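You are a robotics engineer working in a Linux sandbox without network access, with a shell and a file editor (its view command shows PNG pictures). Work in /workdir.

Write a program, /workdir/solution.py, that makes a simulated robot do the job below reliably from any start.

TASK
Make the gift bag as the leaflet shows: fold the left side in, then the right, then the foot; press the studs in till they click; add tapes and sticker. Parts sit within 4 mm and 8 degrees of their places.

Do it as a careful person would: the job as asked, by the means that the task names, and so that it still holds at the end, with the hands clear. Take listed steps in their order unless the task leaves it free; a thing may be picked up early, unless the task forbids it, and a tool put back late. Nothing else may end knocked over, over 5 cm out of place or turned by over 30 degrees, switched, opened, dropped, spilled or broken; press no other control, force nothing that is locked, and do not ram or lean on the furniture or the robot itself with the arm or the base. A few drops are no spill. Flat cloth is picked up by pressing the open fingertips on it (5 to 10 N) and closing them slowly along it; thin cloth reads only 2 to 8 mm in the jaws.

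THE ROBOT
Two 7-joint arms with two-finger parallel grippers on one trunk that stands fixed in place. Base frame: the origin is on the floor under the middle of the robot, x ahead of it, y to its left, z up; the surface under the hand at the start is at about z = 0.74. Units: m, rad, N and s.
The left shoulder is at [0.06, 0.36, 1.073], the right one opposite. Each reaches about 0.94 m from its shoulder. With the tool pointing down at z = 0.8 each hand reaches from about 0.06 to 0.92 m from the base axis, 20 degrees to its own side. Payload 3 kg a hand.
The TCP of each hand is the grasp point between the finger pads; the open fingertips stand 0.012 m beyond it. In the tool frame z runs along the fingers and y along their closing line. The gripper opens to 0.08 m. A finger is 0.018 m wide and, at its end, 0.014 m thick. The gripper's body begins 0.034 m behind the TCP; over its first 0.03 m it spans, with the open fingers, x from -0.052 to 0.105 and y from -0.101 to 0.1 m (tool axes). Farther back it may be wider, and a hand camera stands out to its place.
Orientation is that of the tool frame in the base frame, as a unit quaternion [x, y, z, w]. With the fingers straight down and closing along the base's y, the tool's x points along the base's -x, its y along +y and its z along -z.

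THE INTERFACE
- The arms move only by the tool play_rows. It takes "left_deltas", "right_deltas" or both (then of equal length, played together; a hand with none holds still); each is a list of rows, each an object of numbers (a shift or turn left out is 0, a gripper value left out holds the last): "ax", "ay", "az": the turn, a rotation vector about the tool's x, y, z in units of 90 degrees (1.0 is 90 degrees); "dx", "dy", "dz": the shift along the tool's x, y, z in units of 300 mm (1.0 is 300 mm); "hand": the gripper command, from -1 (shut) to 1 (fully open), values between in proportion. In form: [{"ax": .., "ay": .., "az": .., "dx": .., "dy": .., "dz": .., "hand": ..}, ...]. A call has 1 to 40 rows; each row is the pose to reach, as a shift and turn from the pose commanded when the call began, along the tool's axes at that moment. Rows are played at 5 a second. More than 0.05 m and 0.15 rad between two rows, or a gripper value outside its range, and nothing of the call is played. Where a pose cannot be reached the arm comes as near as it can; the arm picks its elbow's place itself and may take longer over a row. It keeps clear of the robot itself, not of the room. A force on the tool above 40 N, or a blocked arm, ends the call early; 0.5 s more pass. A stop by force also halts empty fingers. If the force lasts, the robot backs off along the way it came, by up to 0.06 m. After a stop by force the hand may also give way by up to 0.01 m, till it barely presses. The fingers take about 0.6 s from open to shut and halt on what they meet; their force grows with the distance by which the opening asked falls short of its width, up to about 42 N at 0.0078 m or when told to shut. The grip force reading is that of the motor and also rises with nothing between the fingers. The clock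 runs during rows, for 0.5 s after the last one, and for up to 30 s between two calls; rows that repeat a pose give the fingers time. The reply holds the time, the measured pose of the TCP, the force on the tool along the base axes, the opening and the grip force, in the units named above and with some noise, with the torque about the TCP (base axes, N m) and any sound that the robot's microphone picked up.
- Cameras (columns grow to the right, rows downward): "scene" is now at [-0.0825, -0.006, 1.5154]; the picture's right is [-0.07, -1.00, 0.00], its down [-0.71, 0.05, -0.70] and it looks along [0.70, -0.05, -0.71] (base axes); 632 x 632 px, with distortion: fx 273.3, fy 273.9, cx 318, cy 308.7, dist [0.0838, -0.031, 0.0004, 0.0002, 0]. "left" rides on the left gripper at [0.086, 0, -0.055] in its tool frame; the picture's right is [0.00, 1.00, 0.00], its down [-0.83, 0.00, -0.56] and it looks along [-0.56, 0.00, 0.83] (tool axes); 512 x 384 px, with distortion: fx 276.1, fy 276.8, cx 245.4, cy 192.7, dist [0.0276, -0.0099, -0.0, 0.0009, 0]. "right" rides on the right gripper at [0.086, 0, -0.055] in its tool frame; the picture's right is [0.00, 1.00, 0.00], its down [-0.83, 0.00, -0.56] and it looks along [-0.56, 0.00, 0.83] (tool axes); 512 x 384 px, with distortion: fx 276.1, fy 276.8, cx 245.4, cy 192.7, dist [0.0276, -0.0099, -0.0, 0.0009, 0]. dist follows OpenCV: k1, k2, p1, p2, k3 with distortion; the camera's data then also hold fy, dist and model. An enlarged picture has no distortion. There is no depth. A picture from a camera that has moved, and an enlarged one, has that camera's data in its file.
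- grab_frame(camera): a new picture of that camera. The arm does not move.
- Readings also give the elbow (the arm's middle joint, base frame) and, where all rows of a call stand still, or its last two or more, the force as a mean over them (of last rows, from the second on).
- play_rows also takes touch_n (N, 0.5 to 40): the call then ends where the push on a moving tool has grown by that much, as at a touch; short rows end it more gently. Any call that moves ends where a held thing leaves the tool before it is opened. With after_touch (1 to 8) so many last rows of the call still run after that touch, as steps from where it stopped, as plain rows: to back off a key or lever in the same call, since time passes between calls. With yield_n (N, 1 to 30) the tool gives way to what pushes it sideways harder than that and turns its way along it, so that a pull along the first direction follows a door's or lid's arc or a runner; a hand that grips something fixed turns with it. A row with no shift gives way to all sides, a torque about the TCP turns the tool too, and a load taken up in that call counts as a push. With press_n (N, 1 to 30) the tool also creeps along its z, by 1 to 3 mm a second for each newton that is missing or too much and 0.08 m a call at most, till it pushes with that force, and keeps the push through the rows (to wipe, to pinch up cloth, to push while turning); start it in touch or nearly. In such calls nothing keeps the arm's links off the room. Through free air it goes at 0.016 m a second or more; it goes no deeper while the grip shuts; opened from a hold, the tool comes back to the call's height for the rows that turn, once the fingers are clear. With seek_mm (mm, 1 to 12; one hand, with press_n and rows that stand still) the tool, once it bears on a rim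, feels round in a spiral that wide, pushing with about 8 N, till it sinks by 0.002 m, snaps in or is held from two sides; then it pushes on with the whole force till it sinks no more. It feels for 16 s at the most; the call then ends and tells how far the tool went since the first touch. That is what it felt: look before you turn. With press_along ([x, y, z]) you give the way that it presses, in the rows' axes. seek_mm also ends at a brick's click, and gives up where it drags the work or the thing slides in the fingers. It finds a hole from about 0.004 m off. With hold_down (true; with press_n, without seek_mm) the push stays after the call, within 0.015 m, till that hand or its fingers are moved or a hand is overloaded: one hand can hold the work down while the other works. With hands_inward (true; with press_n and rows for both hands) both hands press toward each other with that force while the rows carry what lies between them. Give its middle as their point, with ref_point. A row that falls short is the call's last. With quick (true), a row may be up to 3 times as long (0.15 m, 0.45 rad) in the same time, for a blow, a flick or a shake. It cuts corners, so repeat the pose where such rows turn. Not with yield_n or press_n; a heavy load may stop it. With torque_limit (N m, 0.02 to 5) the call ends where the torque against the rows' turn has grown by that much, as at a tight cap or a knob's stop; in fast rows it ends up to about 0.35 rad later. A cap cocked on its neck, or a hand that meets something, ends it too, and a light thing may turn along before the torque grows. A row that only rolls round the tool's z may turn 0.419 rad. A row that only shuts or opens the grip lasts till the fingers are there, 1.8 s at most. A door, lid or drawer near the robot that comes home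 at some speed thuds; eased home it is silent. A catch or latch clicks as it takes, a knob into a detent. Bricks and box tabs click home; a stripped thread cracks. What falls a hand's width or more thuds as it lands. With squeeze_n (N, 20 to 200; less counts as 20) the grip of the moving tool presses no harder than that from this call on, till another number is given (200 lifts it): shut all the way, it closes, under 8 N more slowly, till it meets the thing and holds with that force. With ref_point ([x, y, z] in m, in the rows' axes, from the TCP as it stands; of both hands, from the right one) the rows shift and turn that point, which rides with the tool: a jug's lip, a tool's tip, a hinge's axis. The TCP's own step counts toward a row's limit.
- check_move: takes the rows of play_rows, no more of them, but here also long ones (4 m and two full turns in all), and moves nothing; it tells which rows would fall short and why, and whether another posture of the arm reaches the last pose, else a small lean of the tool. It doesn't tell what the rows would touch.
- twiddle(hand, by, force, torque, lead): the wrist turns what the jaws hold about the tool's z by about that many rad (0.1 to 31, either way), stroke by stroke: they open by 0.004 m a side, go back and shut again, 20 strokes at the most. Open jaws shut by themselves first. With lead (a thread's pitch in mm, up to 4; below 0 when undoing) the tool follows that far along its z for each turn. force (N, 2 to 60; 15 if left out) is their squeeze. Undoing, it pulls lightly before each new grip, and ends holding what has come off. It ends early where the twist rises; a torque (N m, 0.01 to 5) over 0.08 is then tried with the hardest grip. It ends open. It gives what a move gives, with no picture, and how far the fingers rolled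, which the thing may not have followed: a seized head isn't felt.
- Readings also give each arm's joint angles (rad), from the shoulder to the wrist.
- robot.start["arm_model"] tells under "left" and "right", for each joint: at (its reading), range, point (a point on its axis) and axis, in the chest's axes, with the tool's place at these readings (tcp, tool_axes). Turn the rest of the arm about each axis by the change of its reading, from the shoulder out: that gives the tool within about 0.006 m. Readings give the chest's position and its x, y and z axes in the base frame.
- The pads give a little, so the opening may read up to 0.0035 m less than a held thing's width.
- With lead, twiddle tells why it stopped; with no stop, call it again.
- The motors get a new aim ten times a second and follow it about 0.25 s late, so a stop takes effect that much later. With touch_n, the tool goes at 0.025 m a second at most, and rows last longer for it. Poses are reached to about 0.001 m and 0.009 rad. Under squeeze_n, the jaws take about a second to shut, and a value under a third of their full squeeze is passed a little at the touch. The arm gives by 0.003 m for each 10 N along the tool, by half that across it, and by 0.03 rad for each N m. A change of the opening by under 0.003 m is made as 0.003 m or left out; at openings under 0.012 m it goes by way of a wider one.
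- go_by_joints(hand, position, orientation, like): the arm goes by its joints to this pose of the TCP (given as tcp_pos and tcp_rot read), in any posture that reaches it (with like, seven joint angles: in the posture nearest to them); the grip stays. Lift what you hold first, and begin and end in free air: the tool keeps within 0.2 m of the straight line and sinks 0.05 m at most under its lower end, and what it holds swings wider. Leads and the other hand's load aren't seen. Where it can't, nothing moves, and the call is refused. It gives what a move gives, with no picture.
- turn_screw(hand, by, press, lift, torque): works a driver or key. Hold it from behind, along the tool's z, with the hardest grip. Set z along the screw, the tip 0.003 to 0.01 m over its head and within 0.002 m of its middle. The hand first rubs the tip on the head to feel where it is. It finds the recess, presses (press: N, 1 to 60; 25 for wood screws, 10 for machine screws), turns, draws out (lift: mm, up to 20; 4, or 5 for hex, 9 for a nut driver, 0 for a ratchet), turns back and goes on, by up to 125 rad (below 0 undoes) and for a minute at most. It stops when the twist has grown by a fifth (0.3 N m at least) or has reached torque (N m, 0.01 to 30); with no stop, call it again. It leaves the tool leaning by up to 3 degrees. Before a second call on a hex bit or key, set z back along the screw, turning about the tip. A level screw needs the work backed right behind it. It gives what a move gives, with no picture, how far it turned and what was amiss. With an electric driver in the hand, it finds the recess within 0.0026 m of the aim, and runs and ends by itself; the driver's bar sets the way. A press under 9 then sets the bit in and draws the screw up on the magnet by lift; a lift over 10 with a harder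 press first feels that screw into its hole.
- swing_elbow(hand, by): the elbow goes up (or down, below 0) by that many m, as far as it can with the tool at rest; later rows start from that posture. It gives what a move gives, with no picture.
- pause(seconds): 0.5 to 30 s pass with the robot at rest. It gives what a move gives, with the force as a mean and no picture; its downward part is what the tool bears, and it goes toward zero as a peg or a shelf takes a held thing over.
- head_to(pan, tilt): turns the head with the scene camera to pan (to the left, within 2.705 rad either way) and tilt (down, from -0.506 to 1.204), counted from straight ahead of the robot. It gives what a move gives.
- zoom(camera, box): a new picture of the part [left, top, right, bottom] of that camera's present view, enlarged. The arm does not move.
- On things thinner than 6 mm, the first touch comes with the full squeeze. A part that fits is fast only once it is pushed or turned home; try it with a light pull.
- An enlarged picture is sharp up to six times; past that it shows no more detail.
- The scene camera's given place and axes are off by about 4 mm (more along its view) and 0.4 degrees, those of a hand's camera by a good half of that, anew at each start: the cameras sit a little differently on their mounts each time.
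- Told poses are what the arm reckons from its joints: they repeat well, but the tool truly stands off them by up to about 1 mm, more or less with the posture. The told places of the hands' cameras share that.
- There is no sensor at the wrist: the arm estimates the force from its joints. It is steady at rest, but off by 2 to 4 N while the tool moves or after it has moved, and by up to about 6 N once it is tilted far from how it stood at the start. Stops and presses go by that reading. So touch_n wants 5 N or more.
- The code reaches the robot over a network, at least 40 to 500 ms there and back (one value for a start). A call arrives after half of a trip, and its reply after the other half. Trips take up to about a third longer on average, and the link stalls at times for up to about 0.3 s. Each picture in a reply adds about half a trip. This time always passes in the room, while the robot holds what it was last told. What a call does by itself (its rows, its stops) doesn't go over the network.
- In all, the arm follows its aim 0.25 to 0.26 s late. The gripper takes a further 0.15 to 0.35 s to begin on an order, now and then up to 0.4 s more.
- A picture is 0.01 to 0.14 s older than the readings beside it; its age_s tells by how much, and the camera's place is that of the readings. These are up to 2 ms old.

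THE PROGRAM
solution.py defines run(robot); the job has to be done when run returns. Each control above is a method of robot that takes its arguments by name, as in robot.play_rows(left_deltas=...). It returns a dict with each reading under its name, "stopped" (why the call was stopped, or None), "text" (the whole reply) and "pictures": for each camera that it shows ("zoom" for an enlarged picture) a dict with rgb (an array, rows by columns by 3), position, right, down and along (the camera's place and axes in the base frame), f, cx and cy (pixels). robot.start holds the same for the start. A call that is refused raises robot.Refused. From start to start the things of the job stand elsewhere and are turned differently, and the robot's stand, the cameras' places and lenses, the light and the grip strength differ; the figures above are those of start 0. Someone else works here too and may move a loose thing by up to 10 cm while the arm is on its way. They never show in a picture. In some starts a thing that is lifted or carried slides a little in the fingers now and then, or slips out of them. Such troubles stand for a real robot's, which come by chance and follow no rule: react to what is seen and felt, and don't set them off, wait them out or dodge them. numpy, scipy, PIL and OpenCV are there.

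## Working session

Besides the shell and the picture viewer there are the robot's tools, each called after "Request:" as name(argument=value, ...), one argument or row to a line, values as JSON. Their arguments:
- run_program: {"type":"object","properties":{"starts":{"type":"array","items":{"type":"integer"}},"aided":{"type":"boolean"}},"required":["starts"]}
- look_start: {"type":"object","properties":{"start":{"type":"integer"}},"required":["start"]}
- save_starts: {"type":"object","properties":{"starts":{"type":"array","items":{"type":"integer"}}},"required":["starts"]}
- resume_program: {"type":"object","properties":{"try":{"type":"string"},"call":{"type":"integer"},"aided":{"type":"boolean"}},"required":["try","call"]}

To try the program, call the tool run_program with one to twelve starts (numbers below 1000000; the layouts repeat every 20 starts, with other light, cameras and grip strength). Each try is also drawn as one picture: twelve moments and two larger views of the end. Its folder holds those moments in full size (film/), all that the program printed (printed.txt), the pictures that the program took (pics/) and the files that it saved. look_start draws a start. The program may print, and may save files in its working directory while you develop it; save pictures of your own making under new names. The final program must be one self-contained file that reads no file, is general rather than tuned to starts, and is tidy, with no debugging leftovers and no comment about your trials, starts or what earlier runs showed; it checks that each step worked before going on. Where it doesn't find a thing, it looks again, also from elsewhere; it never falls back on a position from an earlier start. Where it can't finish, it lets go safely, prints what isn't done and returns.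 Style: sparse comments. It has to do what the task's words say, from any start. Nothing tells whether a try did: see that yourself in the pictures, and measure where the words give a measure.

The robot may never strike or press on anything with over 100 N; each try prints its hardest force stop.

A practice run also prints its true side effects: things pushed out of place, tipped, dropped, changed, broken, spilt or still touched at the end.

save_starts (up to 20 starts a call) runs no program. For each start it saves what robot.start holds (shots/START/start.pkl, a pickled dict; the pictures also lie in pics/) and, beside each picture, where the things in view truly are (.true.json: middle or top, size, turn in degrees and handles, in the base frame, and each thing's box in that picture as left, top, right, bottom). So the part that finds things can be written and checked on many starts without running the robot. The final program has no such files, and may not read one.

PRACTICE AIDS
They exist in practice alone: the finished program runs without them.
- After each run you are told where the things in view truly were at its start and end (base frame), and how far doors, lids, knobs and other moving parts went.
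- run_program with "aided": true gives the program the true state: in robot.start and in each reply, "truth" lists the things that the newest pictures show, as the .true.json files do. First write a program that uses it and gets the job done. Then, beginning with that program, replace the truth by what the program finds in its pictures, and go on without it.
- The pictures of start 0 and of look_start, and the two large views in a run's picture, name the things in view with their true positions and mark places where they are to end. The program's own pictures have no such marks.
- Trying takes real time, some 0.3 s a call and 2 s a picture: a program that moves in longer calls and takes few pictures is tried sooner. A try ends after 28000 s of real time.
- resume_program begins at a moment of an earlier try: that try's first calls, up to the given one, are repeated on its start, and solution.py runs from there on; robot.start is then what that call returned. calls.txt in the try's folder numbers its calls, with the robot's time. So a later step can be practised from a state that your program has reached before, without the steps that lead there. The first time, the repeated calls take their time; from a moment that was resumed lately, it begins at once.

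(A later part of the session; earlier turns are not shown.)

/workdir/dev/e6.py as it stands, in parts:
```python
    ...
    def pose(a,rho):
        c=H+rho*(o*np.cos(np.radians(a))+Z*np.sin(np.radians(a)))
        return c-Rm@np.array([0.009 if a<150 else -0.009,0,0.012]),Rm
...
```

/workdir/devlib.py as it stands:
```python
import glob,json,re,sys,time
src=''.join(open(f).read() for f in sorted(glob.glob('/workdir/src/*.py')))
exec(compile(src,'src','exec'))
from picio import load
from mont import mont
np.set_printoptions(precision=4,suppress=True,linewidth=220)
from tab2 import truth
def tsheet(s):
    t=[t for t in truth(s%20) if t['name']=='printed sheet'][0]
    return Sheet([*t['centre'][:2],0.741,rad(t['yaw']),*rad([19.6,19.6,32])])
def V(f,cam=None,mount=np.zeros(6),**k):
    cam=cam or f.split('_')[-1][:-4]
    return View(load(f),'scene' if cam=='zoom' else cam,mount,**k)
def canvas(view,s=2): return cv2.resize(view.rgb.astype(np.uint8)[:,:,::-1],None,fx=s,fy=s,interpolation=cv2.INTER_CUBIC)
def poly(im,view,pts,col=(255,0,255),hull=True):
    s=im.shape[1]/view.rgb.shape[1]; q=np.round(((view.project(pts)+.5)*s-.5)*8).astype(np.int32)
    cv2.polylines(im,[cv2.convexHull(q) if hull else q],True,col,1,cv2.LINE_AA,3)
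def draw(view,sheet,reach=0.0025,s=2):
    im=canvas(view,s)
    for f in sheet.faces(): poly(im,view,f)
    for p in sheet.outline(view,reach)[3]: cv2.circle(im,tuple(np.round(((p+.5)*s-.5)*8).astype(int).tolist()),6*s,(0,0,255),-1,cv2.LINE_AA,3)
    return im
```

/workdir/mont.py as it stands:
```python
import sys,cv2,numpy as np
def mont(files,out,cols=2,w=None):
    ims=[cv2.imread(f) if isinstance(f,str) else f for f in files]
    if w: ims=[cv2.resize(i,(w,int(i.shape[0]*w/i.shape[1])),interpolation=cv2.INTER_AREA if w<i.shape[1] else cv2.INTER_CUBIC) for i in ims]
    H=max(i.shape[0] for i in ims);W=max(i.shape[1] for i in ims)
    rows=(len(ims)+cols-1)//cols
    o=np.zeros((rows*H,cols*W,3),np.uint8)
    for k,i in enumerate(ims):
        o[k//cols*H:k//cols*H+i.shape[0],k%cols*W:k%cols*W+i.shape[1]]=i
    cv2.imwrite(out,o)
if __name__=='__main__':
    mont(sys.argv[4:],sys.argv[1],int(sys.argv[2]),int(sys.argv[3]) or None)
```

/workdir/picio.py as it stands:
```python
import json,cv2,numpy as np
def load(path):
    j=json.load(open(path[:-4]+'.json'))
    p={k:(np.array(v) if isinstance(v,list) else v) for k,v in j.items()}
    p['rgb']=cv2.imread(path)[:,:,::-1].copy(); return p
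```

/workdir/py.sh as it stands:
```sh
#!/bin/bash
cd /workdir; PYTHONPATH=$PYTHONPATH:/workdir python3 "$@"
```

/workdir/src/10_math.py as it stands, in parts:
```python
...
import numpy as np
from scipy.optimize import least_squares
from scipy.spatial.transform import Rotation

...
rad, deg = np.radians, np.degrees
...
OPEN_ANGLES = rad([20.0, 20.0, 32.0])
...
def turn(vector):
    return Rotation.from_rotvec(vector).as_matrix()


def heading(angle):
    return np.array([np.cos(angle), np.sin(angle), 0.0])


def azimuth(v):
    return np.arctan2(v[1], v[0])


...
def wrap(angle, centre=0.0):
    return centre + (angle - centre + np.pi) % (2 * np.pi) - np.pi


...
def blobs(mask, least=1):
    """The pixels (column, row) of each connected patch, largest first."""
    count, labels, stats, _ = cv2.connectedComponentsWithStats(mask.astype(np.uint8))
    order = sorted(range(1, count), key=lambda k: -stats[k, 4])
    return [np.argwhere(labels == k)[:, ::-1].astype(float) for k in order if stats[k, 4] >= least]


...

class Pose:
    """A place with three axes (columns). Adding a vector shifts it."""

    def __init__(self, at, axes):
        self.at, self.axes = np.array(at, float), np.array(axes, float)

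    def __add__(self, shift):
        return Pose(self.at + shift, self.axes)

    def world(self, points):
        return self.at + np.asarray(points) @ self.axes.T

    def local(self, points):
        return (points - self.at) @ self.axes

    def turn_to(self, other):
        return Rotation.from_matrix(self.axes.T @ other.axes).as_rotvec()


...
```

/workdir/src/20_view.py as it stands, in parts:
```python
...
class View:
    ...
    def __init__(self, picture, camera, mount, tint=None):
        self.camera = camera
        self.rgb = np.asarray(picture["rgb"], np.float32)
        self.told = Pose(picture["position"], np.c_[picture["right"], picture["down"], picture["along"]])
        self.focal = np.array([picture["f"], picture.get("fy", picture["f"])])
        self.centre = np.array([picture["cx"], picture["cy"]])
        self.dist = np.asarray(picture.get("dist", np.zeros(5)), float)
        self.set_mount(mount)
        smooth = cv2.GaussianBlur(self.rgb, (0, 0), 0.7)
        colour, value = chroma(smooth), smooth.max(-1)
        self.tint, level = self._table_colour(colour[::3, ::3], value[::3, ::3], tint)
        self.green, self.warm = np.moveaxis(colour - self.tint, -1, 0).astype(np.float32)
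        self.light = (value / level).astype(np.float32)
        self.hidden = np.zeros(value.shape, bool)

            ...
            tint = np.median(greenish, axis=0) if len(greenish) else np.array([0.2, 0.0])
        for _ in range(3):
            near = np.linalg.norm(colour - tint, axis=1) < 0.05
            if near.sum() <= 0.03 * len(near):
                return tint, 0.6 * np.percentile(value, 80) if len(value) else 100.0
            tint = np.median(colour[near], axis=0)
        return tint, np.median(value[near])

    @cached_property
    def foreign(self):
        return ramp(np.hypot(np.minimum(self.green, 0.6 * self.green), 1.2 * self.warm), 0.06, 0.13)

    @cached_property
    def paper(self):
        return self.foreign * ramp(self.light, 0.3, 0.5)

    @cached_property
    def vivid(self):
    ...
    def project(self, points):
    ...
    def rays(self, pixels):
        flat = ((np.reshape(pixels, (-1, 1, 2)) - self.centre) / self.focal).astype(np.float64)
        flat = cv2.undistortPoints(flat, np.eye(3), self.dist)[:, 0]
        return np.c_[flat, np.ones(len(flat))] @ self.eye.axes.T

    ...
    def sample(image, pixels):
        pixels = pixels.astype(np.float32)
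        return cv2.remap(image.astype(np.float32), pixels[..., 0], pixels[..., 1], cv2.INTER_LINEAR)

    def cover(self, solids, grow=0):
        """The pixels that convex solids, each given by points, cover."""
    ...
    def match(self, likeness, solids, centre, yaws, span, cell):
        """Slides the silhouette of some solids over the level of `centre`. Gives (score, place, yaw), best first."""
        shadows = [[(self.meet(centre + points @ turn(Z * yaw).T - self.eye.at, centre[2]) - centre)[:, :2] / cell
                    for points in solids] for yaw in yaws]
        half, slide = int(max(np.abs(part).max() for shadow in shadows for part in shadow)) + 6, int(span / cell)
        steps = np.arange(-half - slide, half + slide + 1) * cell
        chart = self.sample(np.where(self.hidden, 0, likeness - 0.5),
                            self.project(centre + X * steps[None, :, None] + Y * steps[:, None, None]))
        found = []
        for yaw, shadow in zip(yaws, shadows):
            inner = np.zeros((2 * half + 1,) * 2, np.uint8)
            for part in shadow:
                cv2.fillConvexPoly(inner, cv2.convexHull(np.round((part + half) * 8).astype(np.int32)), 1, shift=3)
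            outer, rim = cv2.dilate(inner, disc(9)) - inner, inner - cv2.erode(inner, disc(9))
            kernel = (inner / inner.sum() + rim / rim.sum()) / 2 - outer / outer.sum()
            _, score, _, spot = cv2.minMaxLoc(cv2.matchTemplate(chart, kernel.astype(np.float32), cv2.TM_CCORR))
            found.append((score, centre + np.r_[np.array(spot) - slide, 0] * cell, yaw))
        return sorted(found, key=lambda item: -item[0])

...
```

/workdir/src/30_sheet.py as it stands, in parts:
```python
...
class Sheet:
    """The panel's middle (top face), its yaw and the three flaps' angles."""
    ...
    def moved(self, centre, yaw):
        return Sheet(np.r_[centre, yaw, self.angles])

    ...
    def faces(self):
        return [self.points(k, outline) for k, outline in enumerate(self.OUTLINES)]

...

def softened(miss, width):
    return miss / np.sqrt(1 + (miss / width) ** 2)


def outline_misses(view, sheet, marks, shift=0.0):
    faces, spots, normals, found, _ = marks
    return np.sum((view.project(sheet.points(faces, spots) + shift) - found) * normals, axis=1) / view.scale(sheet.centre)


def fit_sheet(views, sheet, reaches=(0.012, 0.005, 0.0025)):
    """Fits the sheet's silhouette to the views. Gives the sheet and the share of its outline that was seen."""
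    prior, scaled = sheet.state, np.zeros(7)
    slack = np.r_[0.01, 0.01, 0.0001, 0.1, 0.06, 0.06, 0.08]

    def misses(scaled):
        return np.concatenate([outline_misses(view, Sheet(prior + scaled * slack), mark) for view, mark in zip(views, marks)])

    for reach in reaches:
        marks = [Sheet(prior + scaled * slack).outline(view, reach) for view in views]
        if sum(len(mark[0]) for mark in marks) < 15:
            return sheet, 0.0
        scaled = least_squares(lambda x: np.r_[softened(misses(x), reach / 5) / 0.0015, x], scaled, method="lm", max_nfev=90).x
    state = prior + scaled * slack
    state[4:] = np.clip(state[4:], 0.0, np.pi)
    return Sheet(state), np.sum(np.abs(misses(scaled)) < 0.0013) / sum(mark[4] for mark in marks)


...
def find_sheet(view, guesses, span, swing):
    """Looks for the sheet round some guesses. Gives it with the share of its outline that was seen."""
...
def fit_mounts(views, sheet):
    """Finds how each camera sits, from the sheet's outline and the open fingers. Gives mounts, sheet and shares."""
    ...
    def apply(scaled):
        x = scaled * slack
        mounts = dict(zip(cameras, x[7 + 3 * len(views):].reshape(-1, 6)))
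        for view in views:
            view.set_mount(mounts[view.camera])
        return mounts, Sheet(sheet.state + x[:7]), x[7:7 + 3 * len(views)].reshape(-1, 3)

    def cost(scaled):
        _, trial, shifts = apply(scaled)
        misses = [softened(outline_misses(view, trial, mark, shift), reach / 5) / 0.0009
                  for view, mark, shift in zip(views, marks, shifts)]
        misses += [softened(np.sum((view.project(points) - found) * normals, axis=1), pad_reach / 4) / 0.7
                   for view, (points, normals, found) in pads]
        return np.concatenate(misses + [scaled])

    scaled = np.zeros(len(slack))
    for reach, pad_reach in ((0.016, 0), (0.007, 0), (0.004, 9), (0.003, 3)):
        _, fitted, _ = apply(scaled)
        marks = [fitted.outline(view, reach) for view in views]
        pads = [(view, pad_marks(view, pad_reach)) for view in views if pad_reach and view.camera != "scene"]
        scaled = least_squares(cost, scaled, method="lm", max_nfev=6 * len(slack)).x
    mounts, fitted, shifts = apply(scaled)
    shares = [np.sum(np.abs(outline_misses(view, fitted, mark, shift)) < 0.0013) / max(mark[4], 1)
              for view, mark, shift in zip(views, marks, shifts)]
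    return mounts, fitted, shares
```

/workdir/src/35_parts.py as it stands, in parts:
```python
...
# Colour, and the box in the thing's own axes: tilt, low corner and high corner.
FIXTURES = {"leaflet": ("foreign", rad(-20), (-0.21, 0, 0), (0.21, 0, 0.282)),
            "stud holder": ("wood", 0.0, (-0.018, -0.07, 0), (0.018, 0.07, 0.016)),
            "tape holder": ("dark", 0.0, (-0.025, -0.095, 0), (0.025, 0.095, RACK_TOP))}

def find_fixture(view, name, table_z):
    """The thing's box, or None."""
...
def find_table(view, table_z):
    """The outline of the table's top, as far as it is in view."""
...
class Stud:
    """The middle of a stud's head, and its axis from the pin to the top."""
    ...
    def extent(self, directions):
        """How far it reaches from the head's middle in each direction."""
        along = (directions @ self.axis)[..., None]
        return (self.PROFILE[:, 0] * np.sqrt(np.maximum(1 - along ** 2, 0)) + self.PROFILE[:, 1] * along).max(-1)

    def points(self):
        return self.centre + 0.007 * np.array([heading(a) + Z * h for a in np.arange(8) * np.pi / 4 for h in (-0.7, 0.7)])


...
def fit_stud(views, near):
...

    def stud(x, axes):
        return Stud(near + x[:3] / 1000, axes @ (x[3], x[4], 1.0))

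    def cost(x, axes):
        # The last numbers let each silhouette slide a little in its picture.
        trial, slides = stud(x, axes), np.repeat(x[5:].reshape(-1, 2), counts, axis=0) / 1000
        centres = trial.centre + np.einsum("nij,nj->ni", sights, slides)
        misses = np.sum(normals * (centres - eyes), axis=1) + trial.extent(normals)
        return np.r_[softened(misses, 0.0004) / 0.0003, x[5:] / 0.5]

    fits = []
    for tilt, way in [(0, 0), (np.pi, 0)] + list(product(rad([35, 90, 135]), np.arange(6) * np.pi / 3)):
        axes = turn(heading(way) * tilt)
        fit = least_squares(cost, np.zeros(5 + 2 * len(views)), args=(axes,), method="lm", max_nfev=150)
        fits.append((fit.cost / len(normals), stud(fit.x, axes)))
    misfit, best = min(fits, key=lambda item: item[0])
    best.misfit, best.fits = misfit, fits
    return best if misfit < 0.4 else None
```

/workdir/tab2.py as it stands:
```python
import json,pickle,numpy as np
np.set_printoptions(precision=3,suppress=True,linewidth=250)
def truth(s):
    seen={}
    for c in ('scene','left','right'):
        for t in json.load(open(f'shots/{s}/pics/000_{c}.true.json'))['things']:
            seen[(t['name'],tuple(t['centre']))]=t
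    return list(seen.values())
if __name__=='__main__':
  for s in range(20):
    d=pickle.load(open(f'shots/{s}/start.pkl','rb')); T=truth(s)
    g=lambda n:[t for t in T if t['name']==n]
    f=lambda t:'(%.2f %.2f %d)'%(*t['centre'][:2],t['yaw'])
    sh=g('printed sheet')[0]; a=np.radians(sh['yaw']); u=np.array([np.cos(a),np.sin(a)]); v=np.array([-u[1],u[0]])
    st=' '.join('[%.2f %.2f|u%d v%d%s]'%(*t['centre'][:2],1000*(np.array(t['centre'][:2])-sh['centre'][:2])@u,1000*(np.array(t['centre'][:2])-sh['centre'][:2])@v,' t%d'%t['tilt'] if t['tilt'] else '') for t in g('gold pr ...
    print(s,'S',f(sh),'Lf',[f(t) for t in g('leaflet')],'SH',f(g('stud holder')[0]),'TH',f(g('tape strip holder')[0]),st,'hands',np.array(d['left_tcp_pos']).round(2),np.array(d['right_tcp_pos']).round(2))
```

View /tmp/a.png

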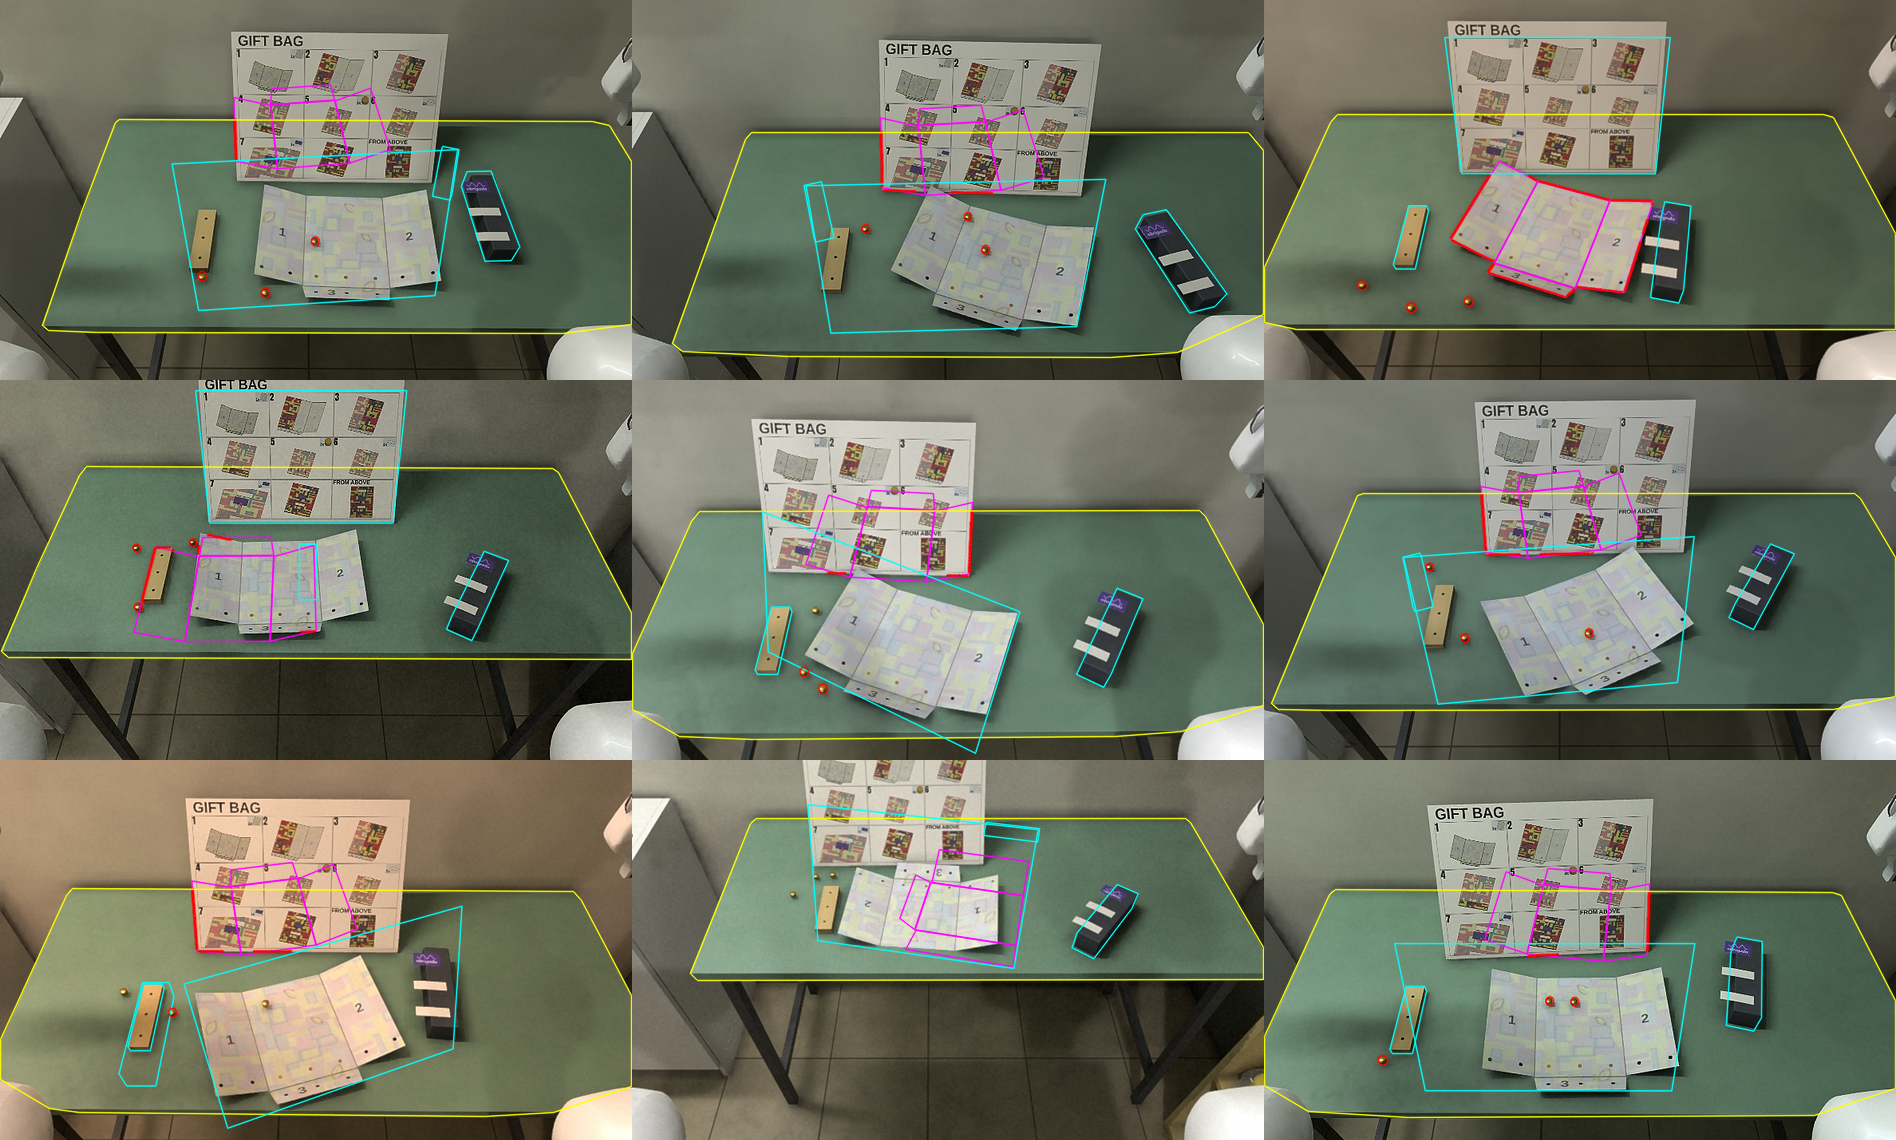

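```bash
cd /workdir && cat > t/t6.py <<'E'
from devlib import *
ims=[]
for s in range(20,30):
    t0=time.time()
    v=V(f'runs/019_start{s}/pics/006_zoom.png'); T=tsheet(s)
    table=find_table(v,0.74); off=~v.cover([table],1); v.hidden=off.copy()
    g=[Sheet([0.6,0,0.741,y,*OPEN_ANGLES]) for y in (-np.pi/2,np.pi/2)]
    S,q=find_sheet(v,g,0.5,np.pi/2)
    v.hidden=off|v.cover(S.faces(),2); B={}
    for n in FIXTURES:
        B[n]=find_fixture(v,n,0.74)
        if B[n]: v.hidden|=v.cover([B[n].points()],1)
    v.hidden=off|v.cover([B['stud holder'].points()],1)
    G=v.warm+0.3*v.green
    st=[(len(p),round(float(G[p[:,1].astype(int),p[:,0].astype(int)].max()),2),int((G[p[:,1].astype(int),p[:,0].astype(int)]>0.48).sum())) for p in blobs((G>0.27)&~v.hidden,3)]
    tt={t['name']:t for t in truth(s%20)}
    o=[]
    for n,m in (('leaflet','leaflet'),('stud holder','stud holder'),('tape holder','tape strip holder')):
        if m in tt and B[n]: o.append((*((B[n].pose.at-tt[m]['centre'])[:2]*1e3).round().astype(int).tolist(),round(deg(azimuth(B[n].pose.axes[:,0]))-tt[m]['yaw'])))
    print(s,((S.centre-T.centre)*1e3).round(1),round(deg(wrap(S.yaw-T.yaw)),1),deg(S.angles).round(),round(q,2),o,st[:7],round(time.time()-t0,1))
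    im=draw(v,S,s=1); poly(im,v,table,(0,255,255))
    for b in B.values():
        if b: poly(im,v,b.points(),(255,255,0))
    if s==23:
        P=B['leaflet'].pose; R=turn(Z*azimuth(P.axes[:,0]))
        a,b=v.rays(np.array([[185.,121],[402,122]])); o=v.eye.at
        d=0.42/abs(((a/(a@R[:,1]))-(b/(b@R[:,1])))@R[:,0]); print('top',(o+a/(a@R[:,1])*d-P.at)@R,(o+b/(b@R[:,1])*d-P.at)@R)
    ims.append(im[100:480])
mont(ims[:1]+ims[2:],'/tmp/a.png',3,632)
E
./py.sh t/t6.py
```

```text
leaf 0.26 stud 0.82 tape 0.55 20 [ 2.3 -0.1  0. ] 0.1 [20. 19. 30.] 0.99 [(4, 0, 0), (3, 0, 0)] [(44, 0.36, 0), (31, 0.37, 0), (26, 0.34, 0), (16, 0.45, 0), (14, 0.46, 0), (12, 0.32, 0), (12, 0.31, 0)] 1.5
leaf 0.29 stud 0.83 tape 0.5 21 [-11.    5.8  -0. ] -0.1 [31. 19. 38.] 0.77 [(-103, 1, -1), (-8, 0, 0), (-2, 9, 2)] [(48, 0.47, 0), (47, 0.72, 20), (42, 0.37, 0), (38, 0.4, 0), (32, 0.84, 13), (27, 0.66, 11), (22, 0.35, 0)] 1.3
leaf 0.28 stud 0.85 tape 0.51 22 [-4.8 -3.4 -0. ] -0.1 [24. 29. 38.] 0.73 [(-99, -3, 0), (0, -6, 0), (0, 3, -2)] [(49, 0.43, 0), (42, 0.39, 0), (38, 0.42, 0), (38, 0.76, 17), (33, 0.75, 16), (30, 0.82, 16), (27, 0.35, 0)] 1.4
leaf 0.28 stud 0.86 tape 0.6 23 [1.7 7.6 0. ] -0.2 [20. 16. 30.] 0.78 [(-92, 5, 0), (2, 8, 0), (1, 4, -1)] [(61, 0.96, 35), (56, 0.84, 24), (55, 0.42, 0), (53, 0.82, 23), (44, 0.39, 0), (44, 0.36, 0), (30, 0.35, 0)] 1.5
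top [-0.21   0.152  0.265] [0.21  0.152 0.263]
leaf 0.31 stud 0.89 tape 0.67 24 [8.7 3.8 0. ] -0.2 [17. 18. 29.] 0.74 [(-84, 4, 0), (10, 8, 0), (4, 3, -1)] [(43, 0.41, 0), (39, 0.8, 19), (37, 0.4, 0), (33, 0.81, 15), (30, 0.43, 0), (28, 0.81, 16), (21, 0.4, 0)] 1.5
leaf 0.31 stud 0.87 tape 0.66 25 [-2.2  7.3 -0. ] 0.4 [21. 22. 34.] 0.92 [(-97, 12, 0), (-2, 8, 0), (2, 10, 0)] [(54, 0.72, 19), (53, 0.75, 17), (41, 0.37, 0), (41, 0.37, 0), (36, 0.42, 0), (36, 0.64, 8), (28, 0.33, 0)] 1.3
leaf 0.27 stud 0.89 tape 0.68 26 [ 6.2 -0.7  0. ] -0.2 [12. 23. 25.] 0.73 [(-88, -1, 1), (4, 6, 0), (7, -6, 0)] [(50, 0.42, 0), (46, 0.77, 18), (40, 0.39, 0), (39, 0.38, 0), (35, 0.35, 0), (34, 0.72, 15), (31, 0.37, 0)] 1.4
leaf 0.32 stud 0.88 tape 0.55 27 [ 2.4  1.3 -0. ] -0.3 [21. 19. 32.] 1.0 [(-94, -2, 0), (6, 2, 0), (6, 1, 1)] [(66, 0.43, 0), (55, 0.44, 0), (47, 0.39, 0), (40, 0.81, 16), (27, 0.38, 0), (27, 0.72, 8), (22, 0.35, 0)] 1.2
leaf 0.27 stud 0.22 tape 0.58 28 [-4.9  1.3 -0. ] -0.0 [19. 19. 32.] 0.6 [(-128, -366, 269), (-7, 6, 1)] [(33, 0.36, 0), (32, 0.35, 0), (28, 0.35, 0), (26, 0.33, 0), (17, 0.49, 1), (15, 0.34, 0), (15, 0.32, 0)] 1.4
leaf 0.33 stud 0.84 tape 0.57 29 [-4.1  4.8 -0. ] -0.1 [23. 21. 34.] 0.95 [(-96, -3, -1), (-2, 4, 0), (-10, 7, 0)] [(53, 1.05, 28), (39, 0.42, 0), (38, 0.41, 0), (36, 0.4, 0), (30, 0.78, 17), (28, 0.83, 18), (27, 0.41, 0)] 1.2
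```

View /tmp/a.png

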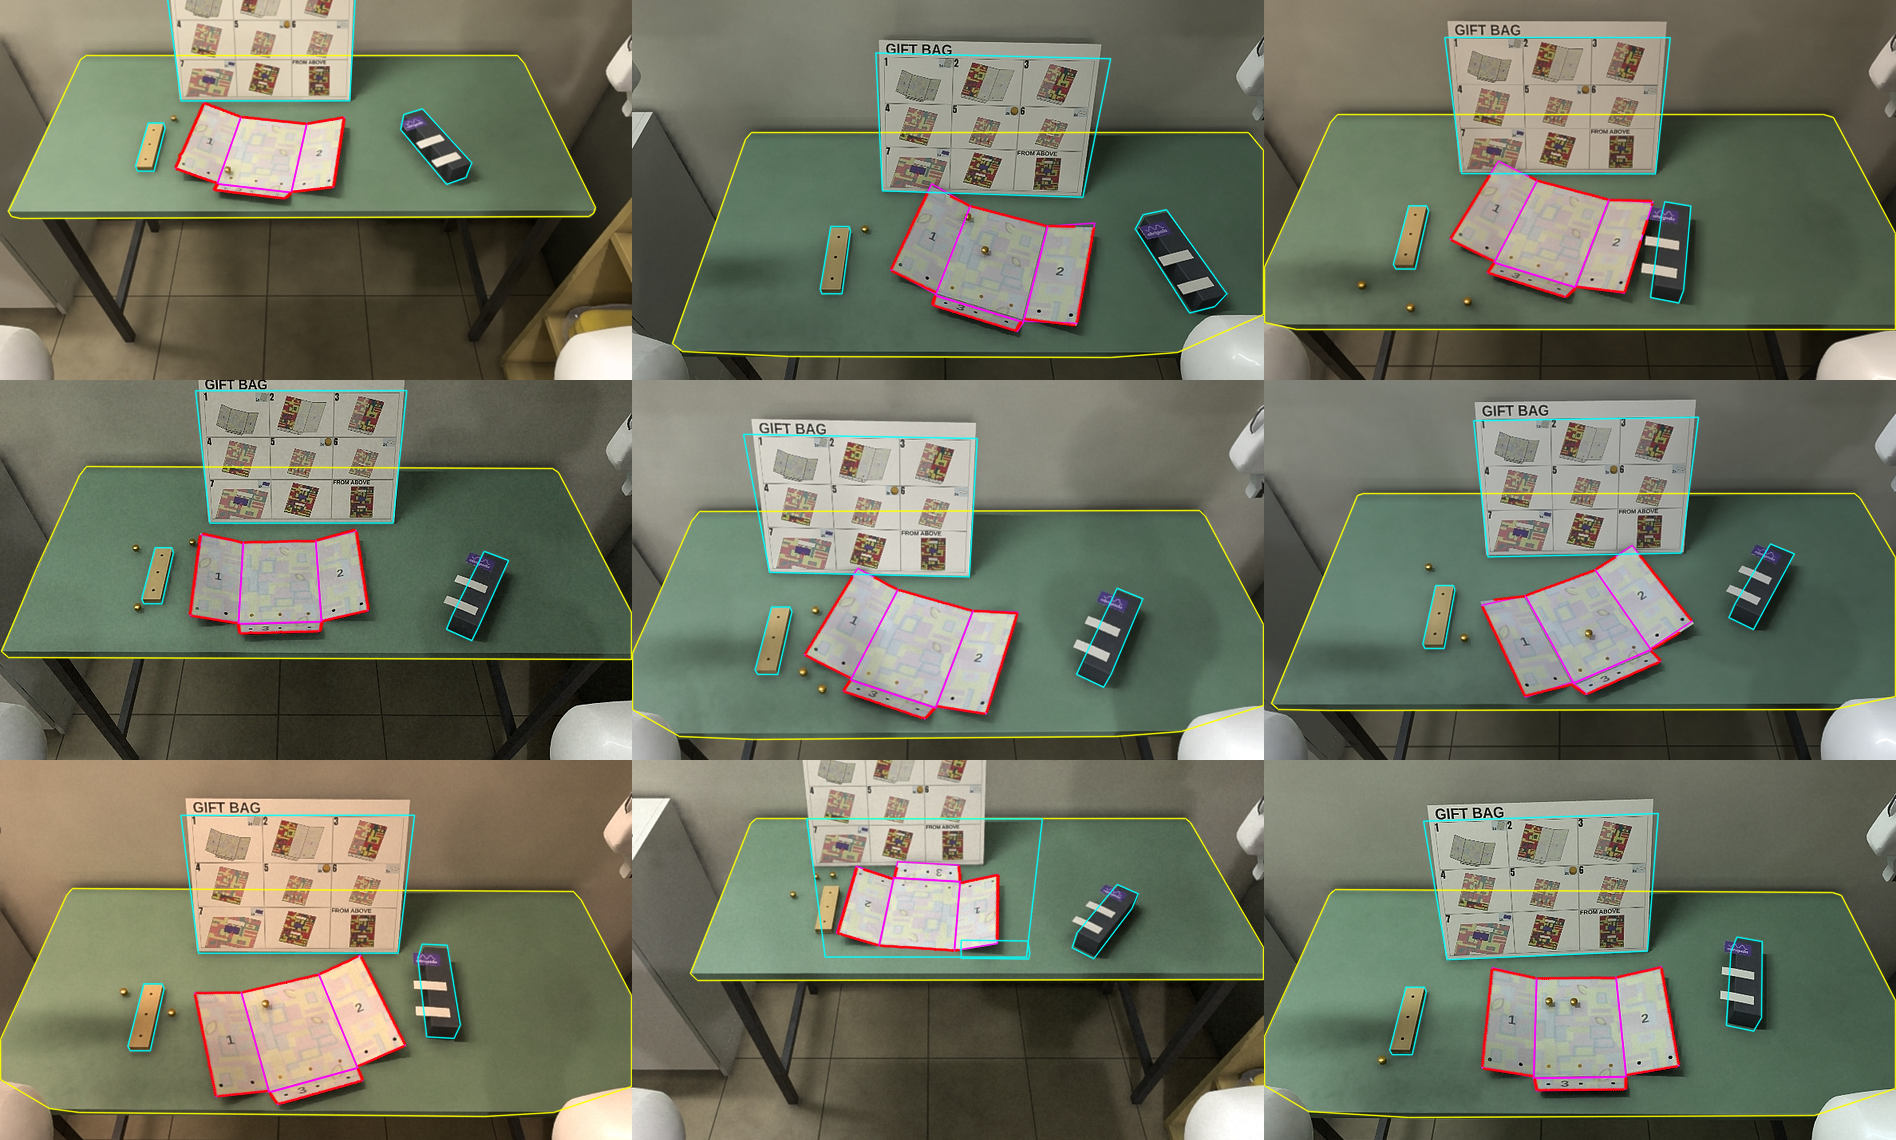

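```bash
cd /workdir && python3 - <<'E'
import re
def sub(f,a,b,n=1):
    s=open(f).read(); assert a in s,(f,a); open(f,'w').write(s.replace(a,b) if n==0 else s.replace(a,b,n))
sub('src/10_math.py',"from scipy.optimize import least_squares\n","")
sub('src/10_math.py','''class Pose:''','''def solve(misses, x, width, rounds=5):
    """Robust least squares. Misses and unknowns come in units of their spread; misses beyond `width` count little."""
    for _ in range(rounds):
        miss = misses(x)
        slopes = np.array([misses(x + 1e-3 * step) - miss for step in np.eye(len(x))]) / 1e-3
        weighted = slopes / (1 + (miss / width) ** 2) ** 1.5
        x = x - np.linalg.solve(weighted @ slopes.T + np.eye(len(x)), weighted @ miss + x)
    return x


class Pose:''')
sub('src/20_view.py',"np.where(self.hidden, 0, likeness - 0.5),\n                            self.project","likeness * ~self.hidden, self.project")
s=open('src/30_sheet.py').read()
s=s.replace('''def softened(miss, width):
    return miss / np.sqrt(1 + (miss / width) ** 2)


''','')
s=s.replace('''        scaled = least_squares(lambda x: np.r_[softened(misses(x), reach / 5) / 0.0015, x], scaled, method="lm", max_nfev=90).x
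''','''        scaled = solve(lambda x: misses(x) / 0.0015, scaled, reach / 0.006)
''')
s=s.replace('''    def cost(scaled):
        _, trial, shifts = apply(scaled)
        misses = [softened(outline_misses(view, trial, mark, shift), reach / 5) / 0.0009
                  for view, mark, shift in zip(views, marks, shifts)]
        misses += [softened(np.sum((view.project(points) - found) * normals, axis=1), pad_reach / 4) / 0.7
                   for view, (points, normals, found) in pads]
        return np.concatenate(misses + [scaled])
''','''    def misses(scaled):
        _, trial, shifts = apply(scaled)
        return np.concatenate(
            [outline_misses(view, trial, mark, shift) / 0.0009 for view, mark, shift in zip(views, marks, shifts)]
            + [np.sum((view.project(points) - found) * normals, axis=1) / 0.7 for view, (points, normals, found) in pads])
''')
s=s.replace('''    for reach, pad_reach in ((0.016, 0), (0.007, 0), (0.004, 9), (0.003, 3)):''','''    for reach, pad_reach, width in ((0.016, 0, 6.0), (0.007, 0, 2.0), (0.004, 9, 4.0), (0.003, 3, 1.0)):''')
s=s.replace('''least_squares(cost, scaled, method="lm", max_nfev=6 * len(slack)).x''','solve(misses, scaled, width, 3)')
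open('src/30_sheet.py','w').write(s)
s=open('src/35_parts.py').read()
s=s.replace('rad(-20), (-0.21, 0, 0), (0.21, 0, 0.282)','rad(-30), (-0.21, 0, 0), (0.21, 0, 0.305)')
a=s.index('    def stud(x, axes):')
s=s[:a]+'''    def stud(x, axes):
        return Stud(near + 0.02 * x[:3], axes @ (x[3], x[4], 0.5))

    def misses(x, axes):
        # The last numbers let each silhouette slide a little in its picture.
        trial, slides = stud(x, axes), 0.0005 * np.repeat(x[5:].reshape(-1, 2), counts, axis=0)
        centres = trial.centre + np.einsum("nij,nj->ni", sights, slides)
        return (np.sum(normals * (centres - eyes), axis=1) + trial.extent(normals)) / 0.0003

    fits = []
    for tilt, way in [(0, 0), (np.pi, 0)] + list(product(rad([35, 90, 135]), np.arange(6) * np.pi / 3)):
        axes, x = turn(heading(way) * tilt), np.zeros(5 + 2 * len(views))
        for width in (100.0, 1.5):
            x = solve(lambda x: misses(x, axes), x, width, 4)
        fits.append(((np.sum(np.minimum(misses(x, axes) ** 2, 4)) + x[5:] @ x[5:]) / len(normals), stud(x, axes)))
    misfit, best = min(fits, key=lambda item: item[0])
    best.misfit, best.fits = misfit, fits
    return best if misfit < 1.2 else None
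'''
open('src/35_parts.py','w').write(s)
E
sed -i 's/,st\[:7\]//' t/t6.py; ./py.sh t/t6.py
cat > t/t7.py <<'E'
from devlib import *
for s in range(21,30):
    t0=time.time(); T=tsheet(s)
    v=V(f'runs/019_start{s}/pics/006_zoom.png'); table=find_table(v,0.74); v.hidden=~v.cover([table],1)
    S,q=find_sheet(v,[Sheet([0.6,0,0.741,y,*OPEN_ANGLES]) for y in (-np.pi/2,np.pi/2)],0.5,np.pi/2)
    vs=[V(f) for f in sorted(glob.glob(f'runs/019_start{s}/pics/0[123]*.png'))[:6]]+[V(f'runs/019_start{s}/pics/008_zoom.png')]
    m,S,sh=fit_mounts(vs,S)
    S2,q2=fit_sheet([V(f'runs/019_start{s}/pics/006_zoom.png',mount=m['scene'])],S)
    print(s,((S.centre-T.centre)*1e3).round(1),round(deg(wrap(S.yaw-T.yaw)),1),deg(S.angles).round(1),np.round(sh,2),((S2.centre-S.centre)*1e3).round(1),round(q2,2),round(time.time()-t0,1),(m['left']*1e3).round(1))
E
./py.sh t/t7.py
```

```text
leaf 0.31 stud 0.02 tape 0.55 21 [-0.3  0.5  0.1] 0.0 [19.8 19.7 32.1] [0.94 0.96 0.95 0.9  0.95 0.94 1.  ] [ 0.3  0.7 -0. ] 1.0 1.5 [-2.1 -0.   0.1 -3.2  1.2 -1.3]
22 [0.3 0.7 0.1] 0.1 [19.7 19.6 31.8] [0.89 0.94 0.92 0.89 0.94 0.92 0.96] [ 0.5  0.5 -0. ] 0.94 1.4 [-0.4  0.9 -1.8 -0.8  0.2 -5.3]
23 [-0.2  1.5  0.1] -0.5 [19.9 19.6 32. ] [0.87 0.89 0.87 0.86 0.89 0.89 0.89] [ 0.7  0.6 -0. ] 0.85 1.4 [-1.   0.9 -0.4 -1.6  1.1 -1.8]
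24 [ 0.1 -1.   0.2] 0.2 [19.7 19.8 32. ] [0.88 0.94 0.95 0.88 0.95 0.95 1.  ] [ 0.7  0.6 -0. ] 0.99 1.4 [0.4 2.  1.6 2.  5.3 3.9]
25 [-0.4 -0.3 -0.3] -0.0 [19.6 19.9 32. ] [0.91 0.92 0.95 0.9  0.93 0.94 0.97] [ 0.5  0.5 -0. ] 0.95 1.4 [ 0.6 -2.3  2.1 -1.   4.6  1.6]
26 [-0.3 -0.9 -0.4] -0.3 [19.7 19.8 32.3] [0.89 0.84 0.9  0.91 0.87 0.9  0.96] [0.7 0.3 0. ] 0.94 1.4 [ 2.8  0.5 -1.3  3.   1.7 -4.1]
27 [ 0.4 -0.1  0.2] -0.0 [19.7 19.9 32.1] [0.95 0.88 0.95 0.94 0.9  0.95 1.  ] [ 0.6  0.6 -0. ] 1.0 1.4 [ 2.2  1.3  1.5 -0.5  6.6 -1.6]
28 [0.8 0.  0.4] 0.1 [19.3 19.5 30.2] [0.75 0.71 0.84 0.79 0.72 0.84 0.87] [ 1.1  0.7 -0. ] 0.85 1.4 [ 1.2  2.2 -3.2  0.7  3.1  2.2]
29 [-0.   0.2 -0.2] 0.1 [19.8 19.8 32.4] [0.86 0.94 0.94 0.96 0.97 0.97 1.  ] [ 0.4  0.7 -0. ] 1.0 1.4 [-0.4  3.2 -3.6  0.6  2.2 -3.9]Traceback (most recent call last):
  File "/workdir/t/t6.py", line 13, in <module>
    v.hidden=off|v.cover([B['stud holder'].points()],1)
                          ^^^^^^^^^^^^^^^^^^^^^^^
AttributeError: 'NoneType' object has no attribute 'points'
```

```bash
cd /workdir && cat > /tmp/m.py <<'E'
from devlib import *
for a,b in (('024_start39/pics/067_left','024_start39/pics/068_zoom'),('024_start39/pics/084_left','024_start39/pics/085_zoom'),('025_start39/pics/101_left','025_start39/pics/102_zoom'),('019_start21/pics/005_scene','019_start21/pics/008_zoom')):
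    r=V('runs/'+a+'.png'); z=V('runs/'+b+'.png')
    h,w=z.light.shape; g=np.stack(np.meshgrid(np.arange(w),np.arange(h)),-1).reshape(-1,2).astype(float)
    px=r.project(z.eye.at+z.rays(g)).reshape(h,w,2)
    up=r.sample(r.rgb.mean(-1),px); zz=cv2.GaussianBlur(z.rgb.mean(-1),(0,0),2.5)
    M=np.eye(2,3,dtype=np.float32); _,M=cv2.findTransformECC(zz,up,M,cv2.MOTION_TRANSLATION)
    k=z.focal[0]/r.focal[0]; print(k,M[:,2],M[:,2]/(k-1),z.centre,r.centre)
v=V(f'runs/019_start20/pics/006_zoom.png'); table=find_table(v,0.74); off=~v.cover([table],1); v.hidden=off|v.cover(tsheet(0).faces(),2)
b=find_fixture(v,'leaflet',.74); print(b.pose.at,b.pose.axes)
E
./py.sh /tmp/m.py
```

```text
4.271640709887722 [-2.242 -0.78 ] [-0.685 -0.238] [257.7 194.9] [245.4 192.7]
4.271640709887722 [-2.21 -1.65] [-0.676 -0.504] [253.4 190.7] [245.4 192.7]
4.271640709887722 [-0.971 -0.396] [-0.297 -0.121] [249.2 194.9] [245.4 192.7]
4.888888888888888 [-1.329 -1.254] [-0.342 -0.322] [180.7 266.5] [318.  308.7]
leaf 0.31 [0.538 0.124 0.74 ] [[-0.     0.866  0.5  ]
 [-1.    -0.    -0.   ]
 [ 0.    -0.5    0.866]]
```

```bash
cd /workdir && cat > ed.py <<'E'
def sub(f,a,b,n=1):
    f='/workdir/src/'+f if '/' not in f else f
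    s=open(f).read(); assert a in s,(f,a); assert n==0 or s.count(a)==1,('many',a); open(f,'w').write(s.replace(a,b))
def cut(f,a,b,new):
    f='/workdir/src/'+f if '/' not in f else f
    s=open(f).read(); i=s.index(a); j=len(s) if b is None else s.index(b,i); open(f,'w').write(s[:i]+new+s[j:])
E
cat > /tmp/e.py <<'E'
from ed import *
sub('20_view.py','np.array([picture["cx"], picture["cy"]])','np.array([picture["cx"], picture["cy"]]) - 0.5')
cut('20_view.py','        chart = self.sample','        found = []','''        pixels = self.project(centre + X * steps[None, :, None] + Y * steps[:, None, None])
        like, fits = self.sample(likeness * ~self.hidden, pixels), self.sample((2 * likeness - 1) * ~self.hidden, pixels)
''')
cut('20_view.py','            kernel = (inner','            found.append','''            scores = (cv2.matchTemplate(fits, np.float32(inner / inner.sum() + rim / rim.sum()) / 2, cv2.TM_CCORR)
                      - cv2.matchTemplate(like, np.float32(outer / outer.sum()), cv2.TM_CCORR))
            _, score, _, spot = cv2.minMaxLoc(scores)
''')
E
./py.sh /tmp/e.py; ./py.sh t/t6.py; ./py.sh t/t7.py | cut -c1-120
```

```text
leaf 0.18 stud 0.63 tape 0.09 20 [ 0.4 -1.4  0. ] 0.1 [20. 19. 31.] 0.99 [(2, 0, 0)] 2.4
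leaf 0.24 stud 0.66 tape 0.0 21 [-12.2   4.4  -0. ] -0.1 [30. 25. 39.] 0.74 [(-105, 1, -1), (-10, -2, 0)] 2.1
leaf 0.24 stud 0.68 tape 0.02 22 [-6.1 -4.2 -0. ] -0.1 [25. 29. 38.] 0.73 [(-99, -3, 0), (-2, -8, 0)] 2.1
leaf 0.19 stud 0.77 tape 0.26 23 [0.3 6.3 0. ] -0.2 [20. 17. 30.] 0.83 [(-92, 5, 0), (0, 8, 0), (-1, 4, -1)] 2.1
top [-0.209  0.151  0.265] [0.211 0.151 0.263]
leaf 0.2 stud 0.77 tape 0.4 24 [7.4 2.9 0. ] -0.1 [17. 17. 29.] 0.84 [(-86, 2, 0), (8, 6, 0), (4, 1, -1)] 2.2
leaf 0.26 stud 0.73 tape 0.0 25 [-3.4  6.3 -0. ] 0.3 [21. 22. 34.] 0.9 [(-99, 12, 0), (-4, 8, 0)] 2.0
leaf 0.18 stud 0.76 tape 0.0 26 [ 4.9 -1.7  0. ] -0.2 [12. 22. 26.] 0.73 [(-88, 3, 0), (2, 4, 0)] 2.0
leaf 0.24 stud 0.74 tape 0.1 27 [ 1.2  0.5 -0. ] -0.2 [21. 19. 33.] 1.0 [(-94, -2, 0), (4, 0, 0), (6, -1, 0)] 2.1
leaf 0.19 stud 0.63 tape 0.16 28 [-6.3 -0.9 -0. ] -0.6 [20. 16. 33.] 0.64 [(-8, -2, 0), (-1, 0, 3)] 2.4
leaf 0.28 stud 0.71 tape 0.15 29 [-5.5  3.9 -0. ] -0.1 [23. 21. 35.] 0.91 [(-98, -3, -1), (-2, 4, 0), (-12, 7, 0)] 2.0
21 [-0.2  0.6  0.3] -0.0 [19.8 19.6 32. ] [0.94 0.96 0.95 0.9  0.95 0.94 1.  ] [-0.6  0.1 -0. ] 1.0 1.5 [-2.1 -0.1  0.1 
22 [0.3 0.7 0.3] 0.1 [19.6 19.5 31.8] [0.89 0.94 0.92 0.89 0.94 0.91 0.96] [-0.3 -0.  -0. ] 0.94 1.5 [-0.4  0.9 -1.9  0.
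23 [-0.2  1.6  0.3] -0.5 [19.9 19.6 32. ] [0.87 0.89 0.87 0.86 0.89 0.89 0.89] [-0.1 -0.2 -0. ] 0.85 1.5 [-1.1  0.8 -0.5
24 [ 0.1 -0.9  0.4] 0.2 [19.7 19.7 32. ] [0.88 0.94 0.95 0.88 0.95 0.95 1.  ] [-0.4 -0.1 -0. ] 0.99 1.5 [0.4 1.9 1.5 3.1
25 [-0.4 -0.2 -0.1] -0.1 [19.6 19.9 31.9] [0.91 0.92 0.95 0.9  0.93 0.94 0.97] [-0.3 -0.2 -0. ] 0.95 1.6 [ 0.6 -2.4  2. 
26 [-0.3 -0.8 -0.3] -0.3 [19.6 19.7 32.2] [0.89 0.84 0.9  0.91 0.87 0.9  0.96] [-0.2 -0.2 -0. ] 0.94 1.6 [ 2.8  0.5 -1.4
27 [ 0.4 -0.   0.4] -0.1 [19.7 19.8 32.1] [0.95 0.88 0.95 0.94 0.9  0.95 1.  ] [-0.2 -0.  -0. ] 1.0 1.6 [ 2.3  1.3  1.5 
28 [0.8 0.  0.5] 0.0 [19.3 19.5 30.2] [0.75 0.71 0.84 0.79 0.72 0.84 0.87] [ 0.  -0.1 -0. ] 0.85 1.6 [ 1.2  2.1 -3.3  1.
29 [-0.   0.2 -0. ] 0.1 [19.8 19.7 32.4] [0.86 0.94 0.94 0.96 0.97 0.97 1.  ] [-0.4  0.1 -0. ] 1.0 1.6 [-0.4  3.2 -3.6  
```

```bash
cd /workdir && cat > /tmp/e.py <<'E'
from ed import *
sub('35_parts.py','("dark", 0.0','("foreign", 0.0')
cut('20_view.py','    @cached_property\n    def dark','    @cached_property\n    def purple','')
E
./py.sh /tmp/e.py; cat > /tmp/m.py <<'E'
from devlib import *
ims=[]
for s in (21,26):
    v=V(f'runs/019_start{s}/pics/006_zoom.png'); T=tsheet(s); v.hidden=~v.cover([find_table(v,.74)],1)
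    solids=T.moved(np.zeros(3),0).faces()
    sc,c,y=v.match(v.paper,solids,T.centre,T.yaw+np.linspace(-.09,.09,7),.03,.003)[0]; print(sc,(c-T.centre)*1e3,deg(y-T.yaw))
    S=T.moved(c,y)
    for r in ((.012,),(.005,),(.0025,)):
        S2,q=fit_sheet([v],S,r); print(r,(S2.centre-T.centre)*1e3,deg(S2.angles),q)
    ims.append(draw(v,S,0.012,3)[750:1350,650:1450])
mont(ims,'/tmp/a.png',2,800)
E
./py.sh /tmp/m.py
```

```text
0.7049996852874756 [-9.  0.  0.] 0.0
(0.012,) [-12.087   4.179  -0.09 ] [29.103 23.13  38.698] 0.7560975609756098
(0.005,) [-11.706   0.12   -0.02 ] [21.782 24.768 37.873] 0.5958188153310104
(0.0025,) [-8.598 -0.175 -0.005] [21.127 21.101 33.41 ] 0.4912891986062718
0.7476434111595154 [0. 0. 0.] 0.0
(0.012,) [ 4.199 -1.958  0.093] [13.158 21.174 27.275] 0.7317073170731707
(0.005,) [ 3.532 -1.561  0.038] [13.925 19.052 28.033] 0.5888501742160279
(0.0025,) [ 1.179 -0.03   0.006] [17.473 18.269 30.62 ] 0.4912891986062718
```

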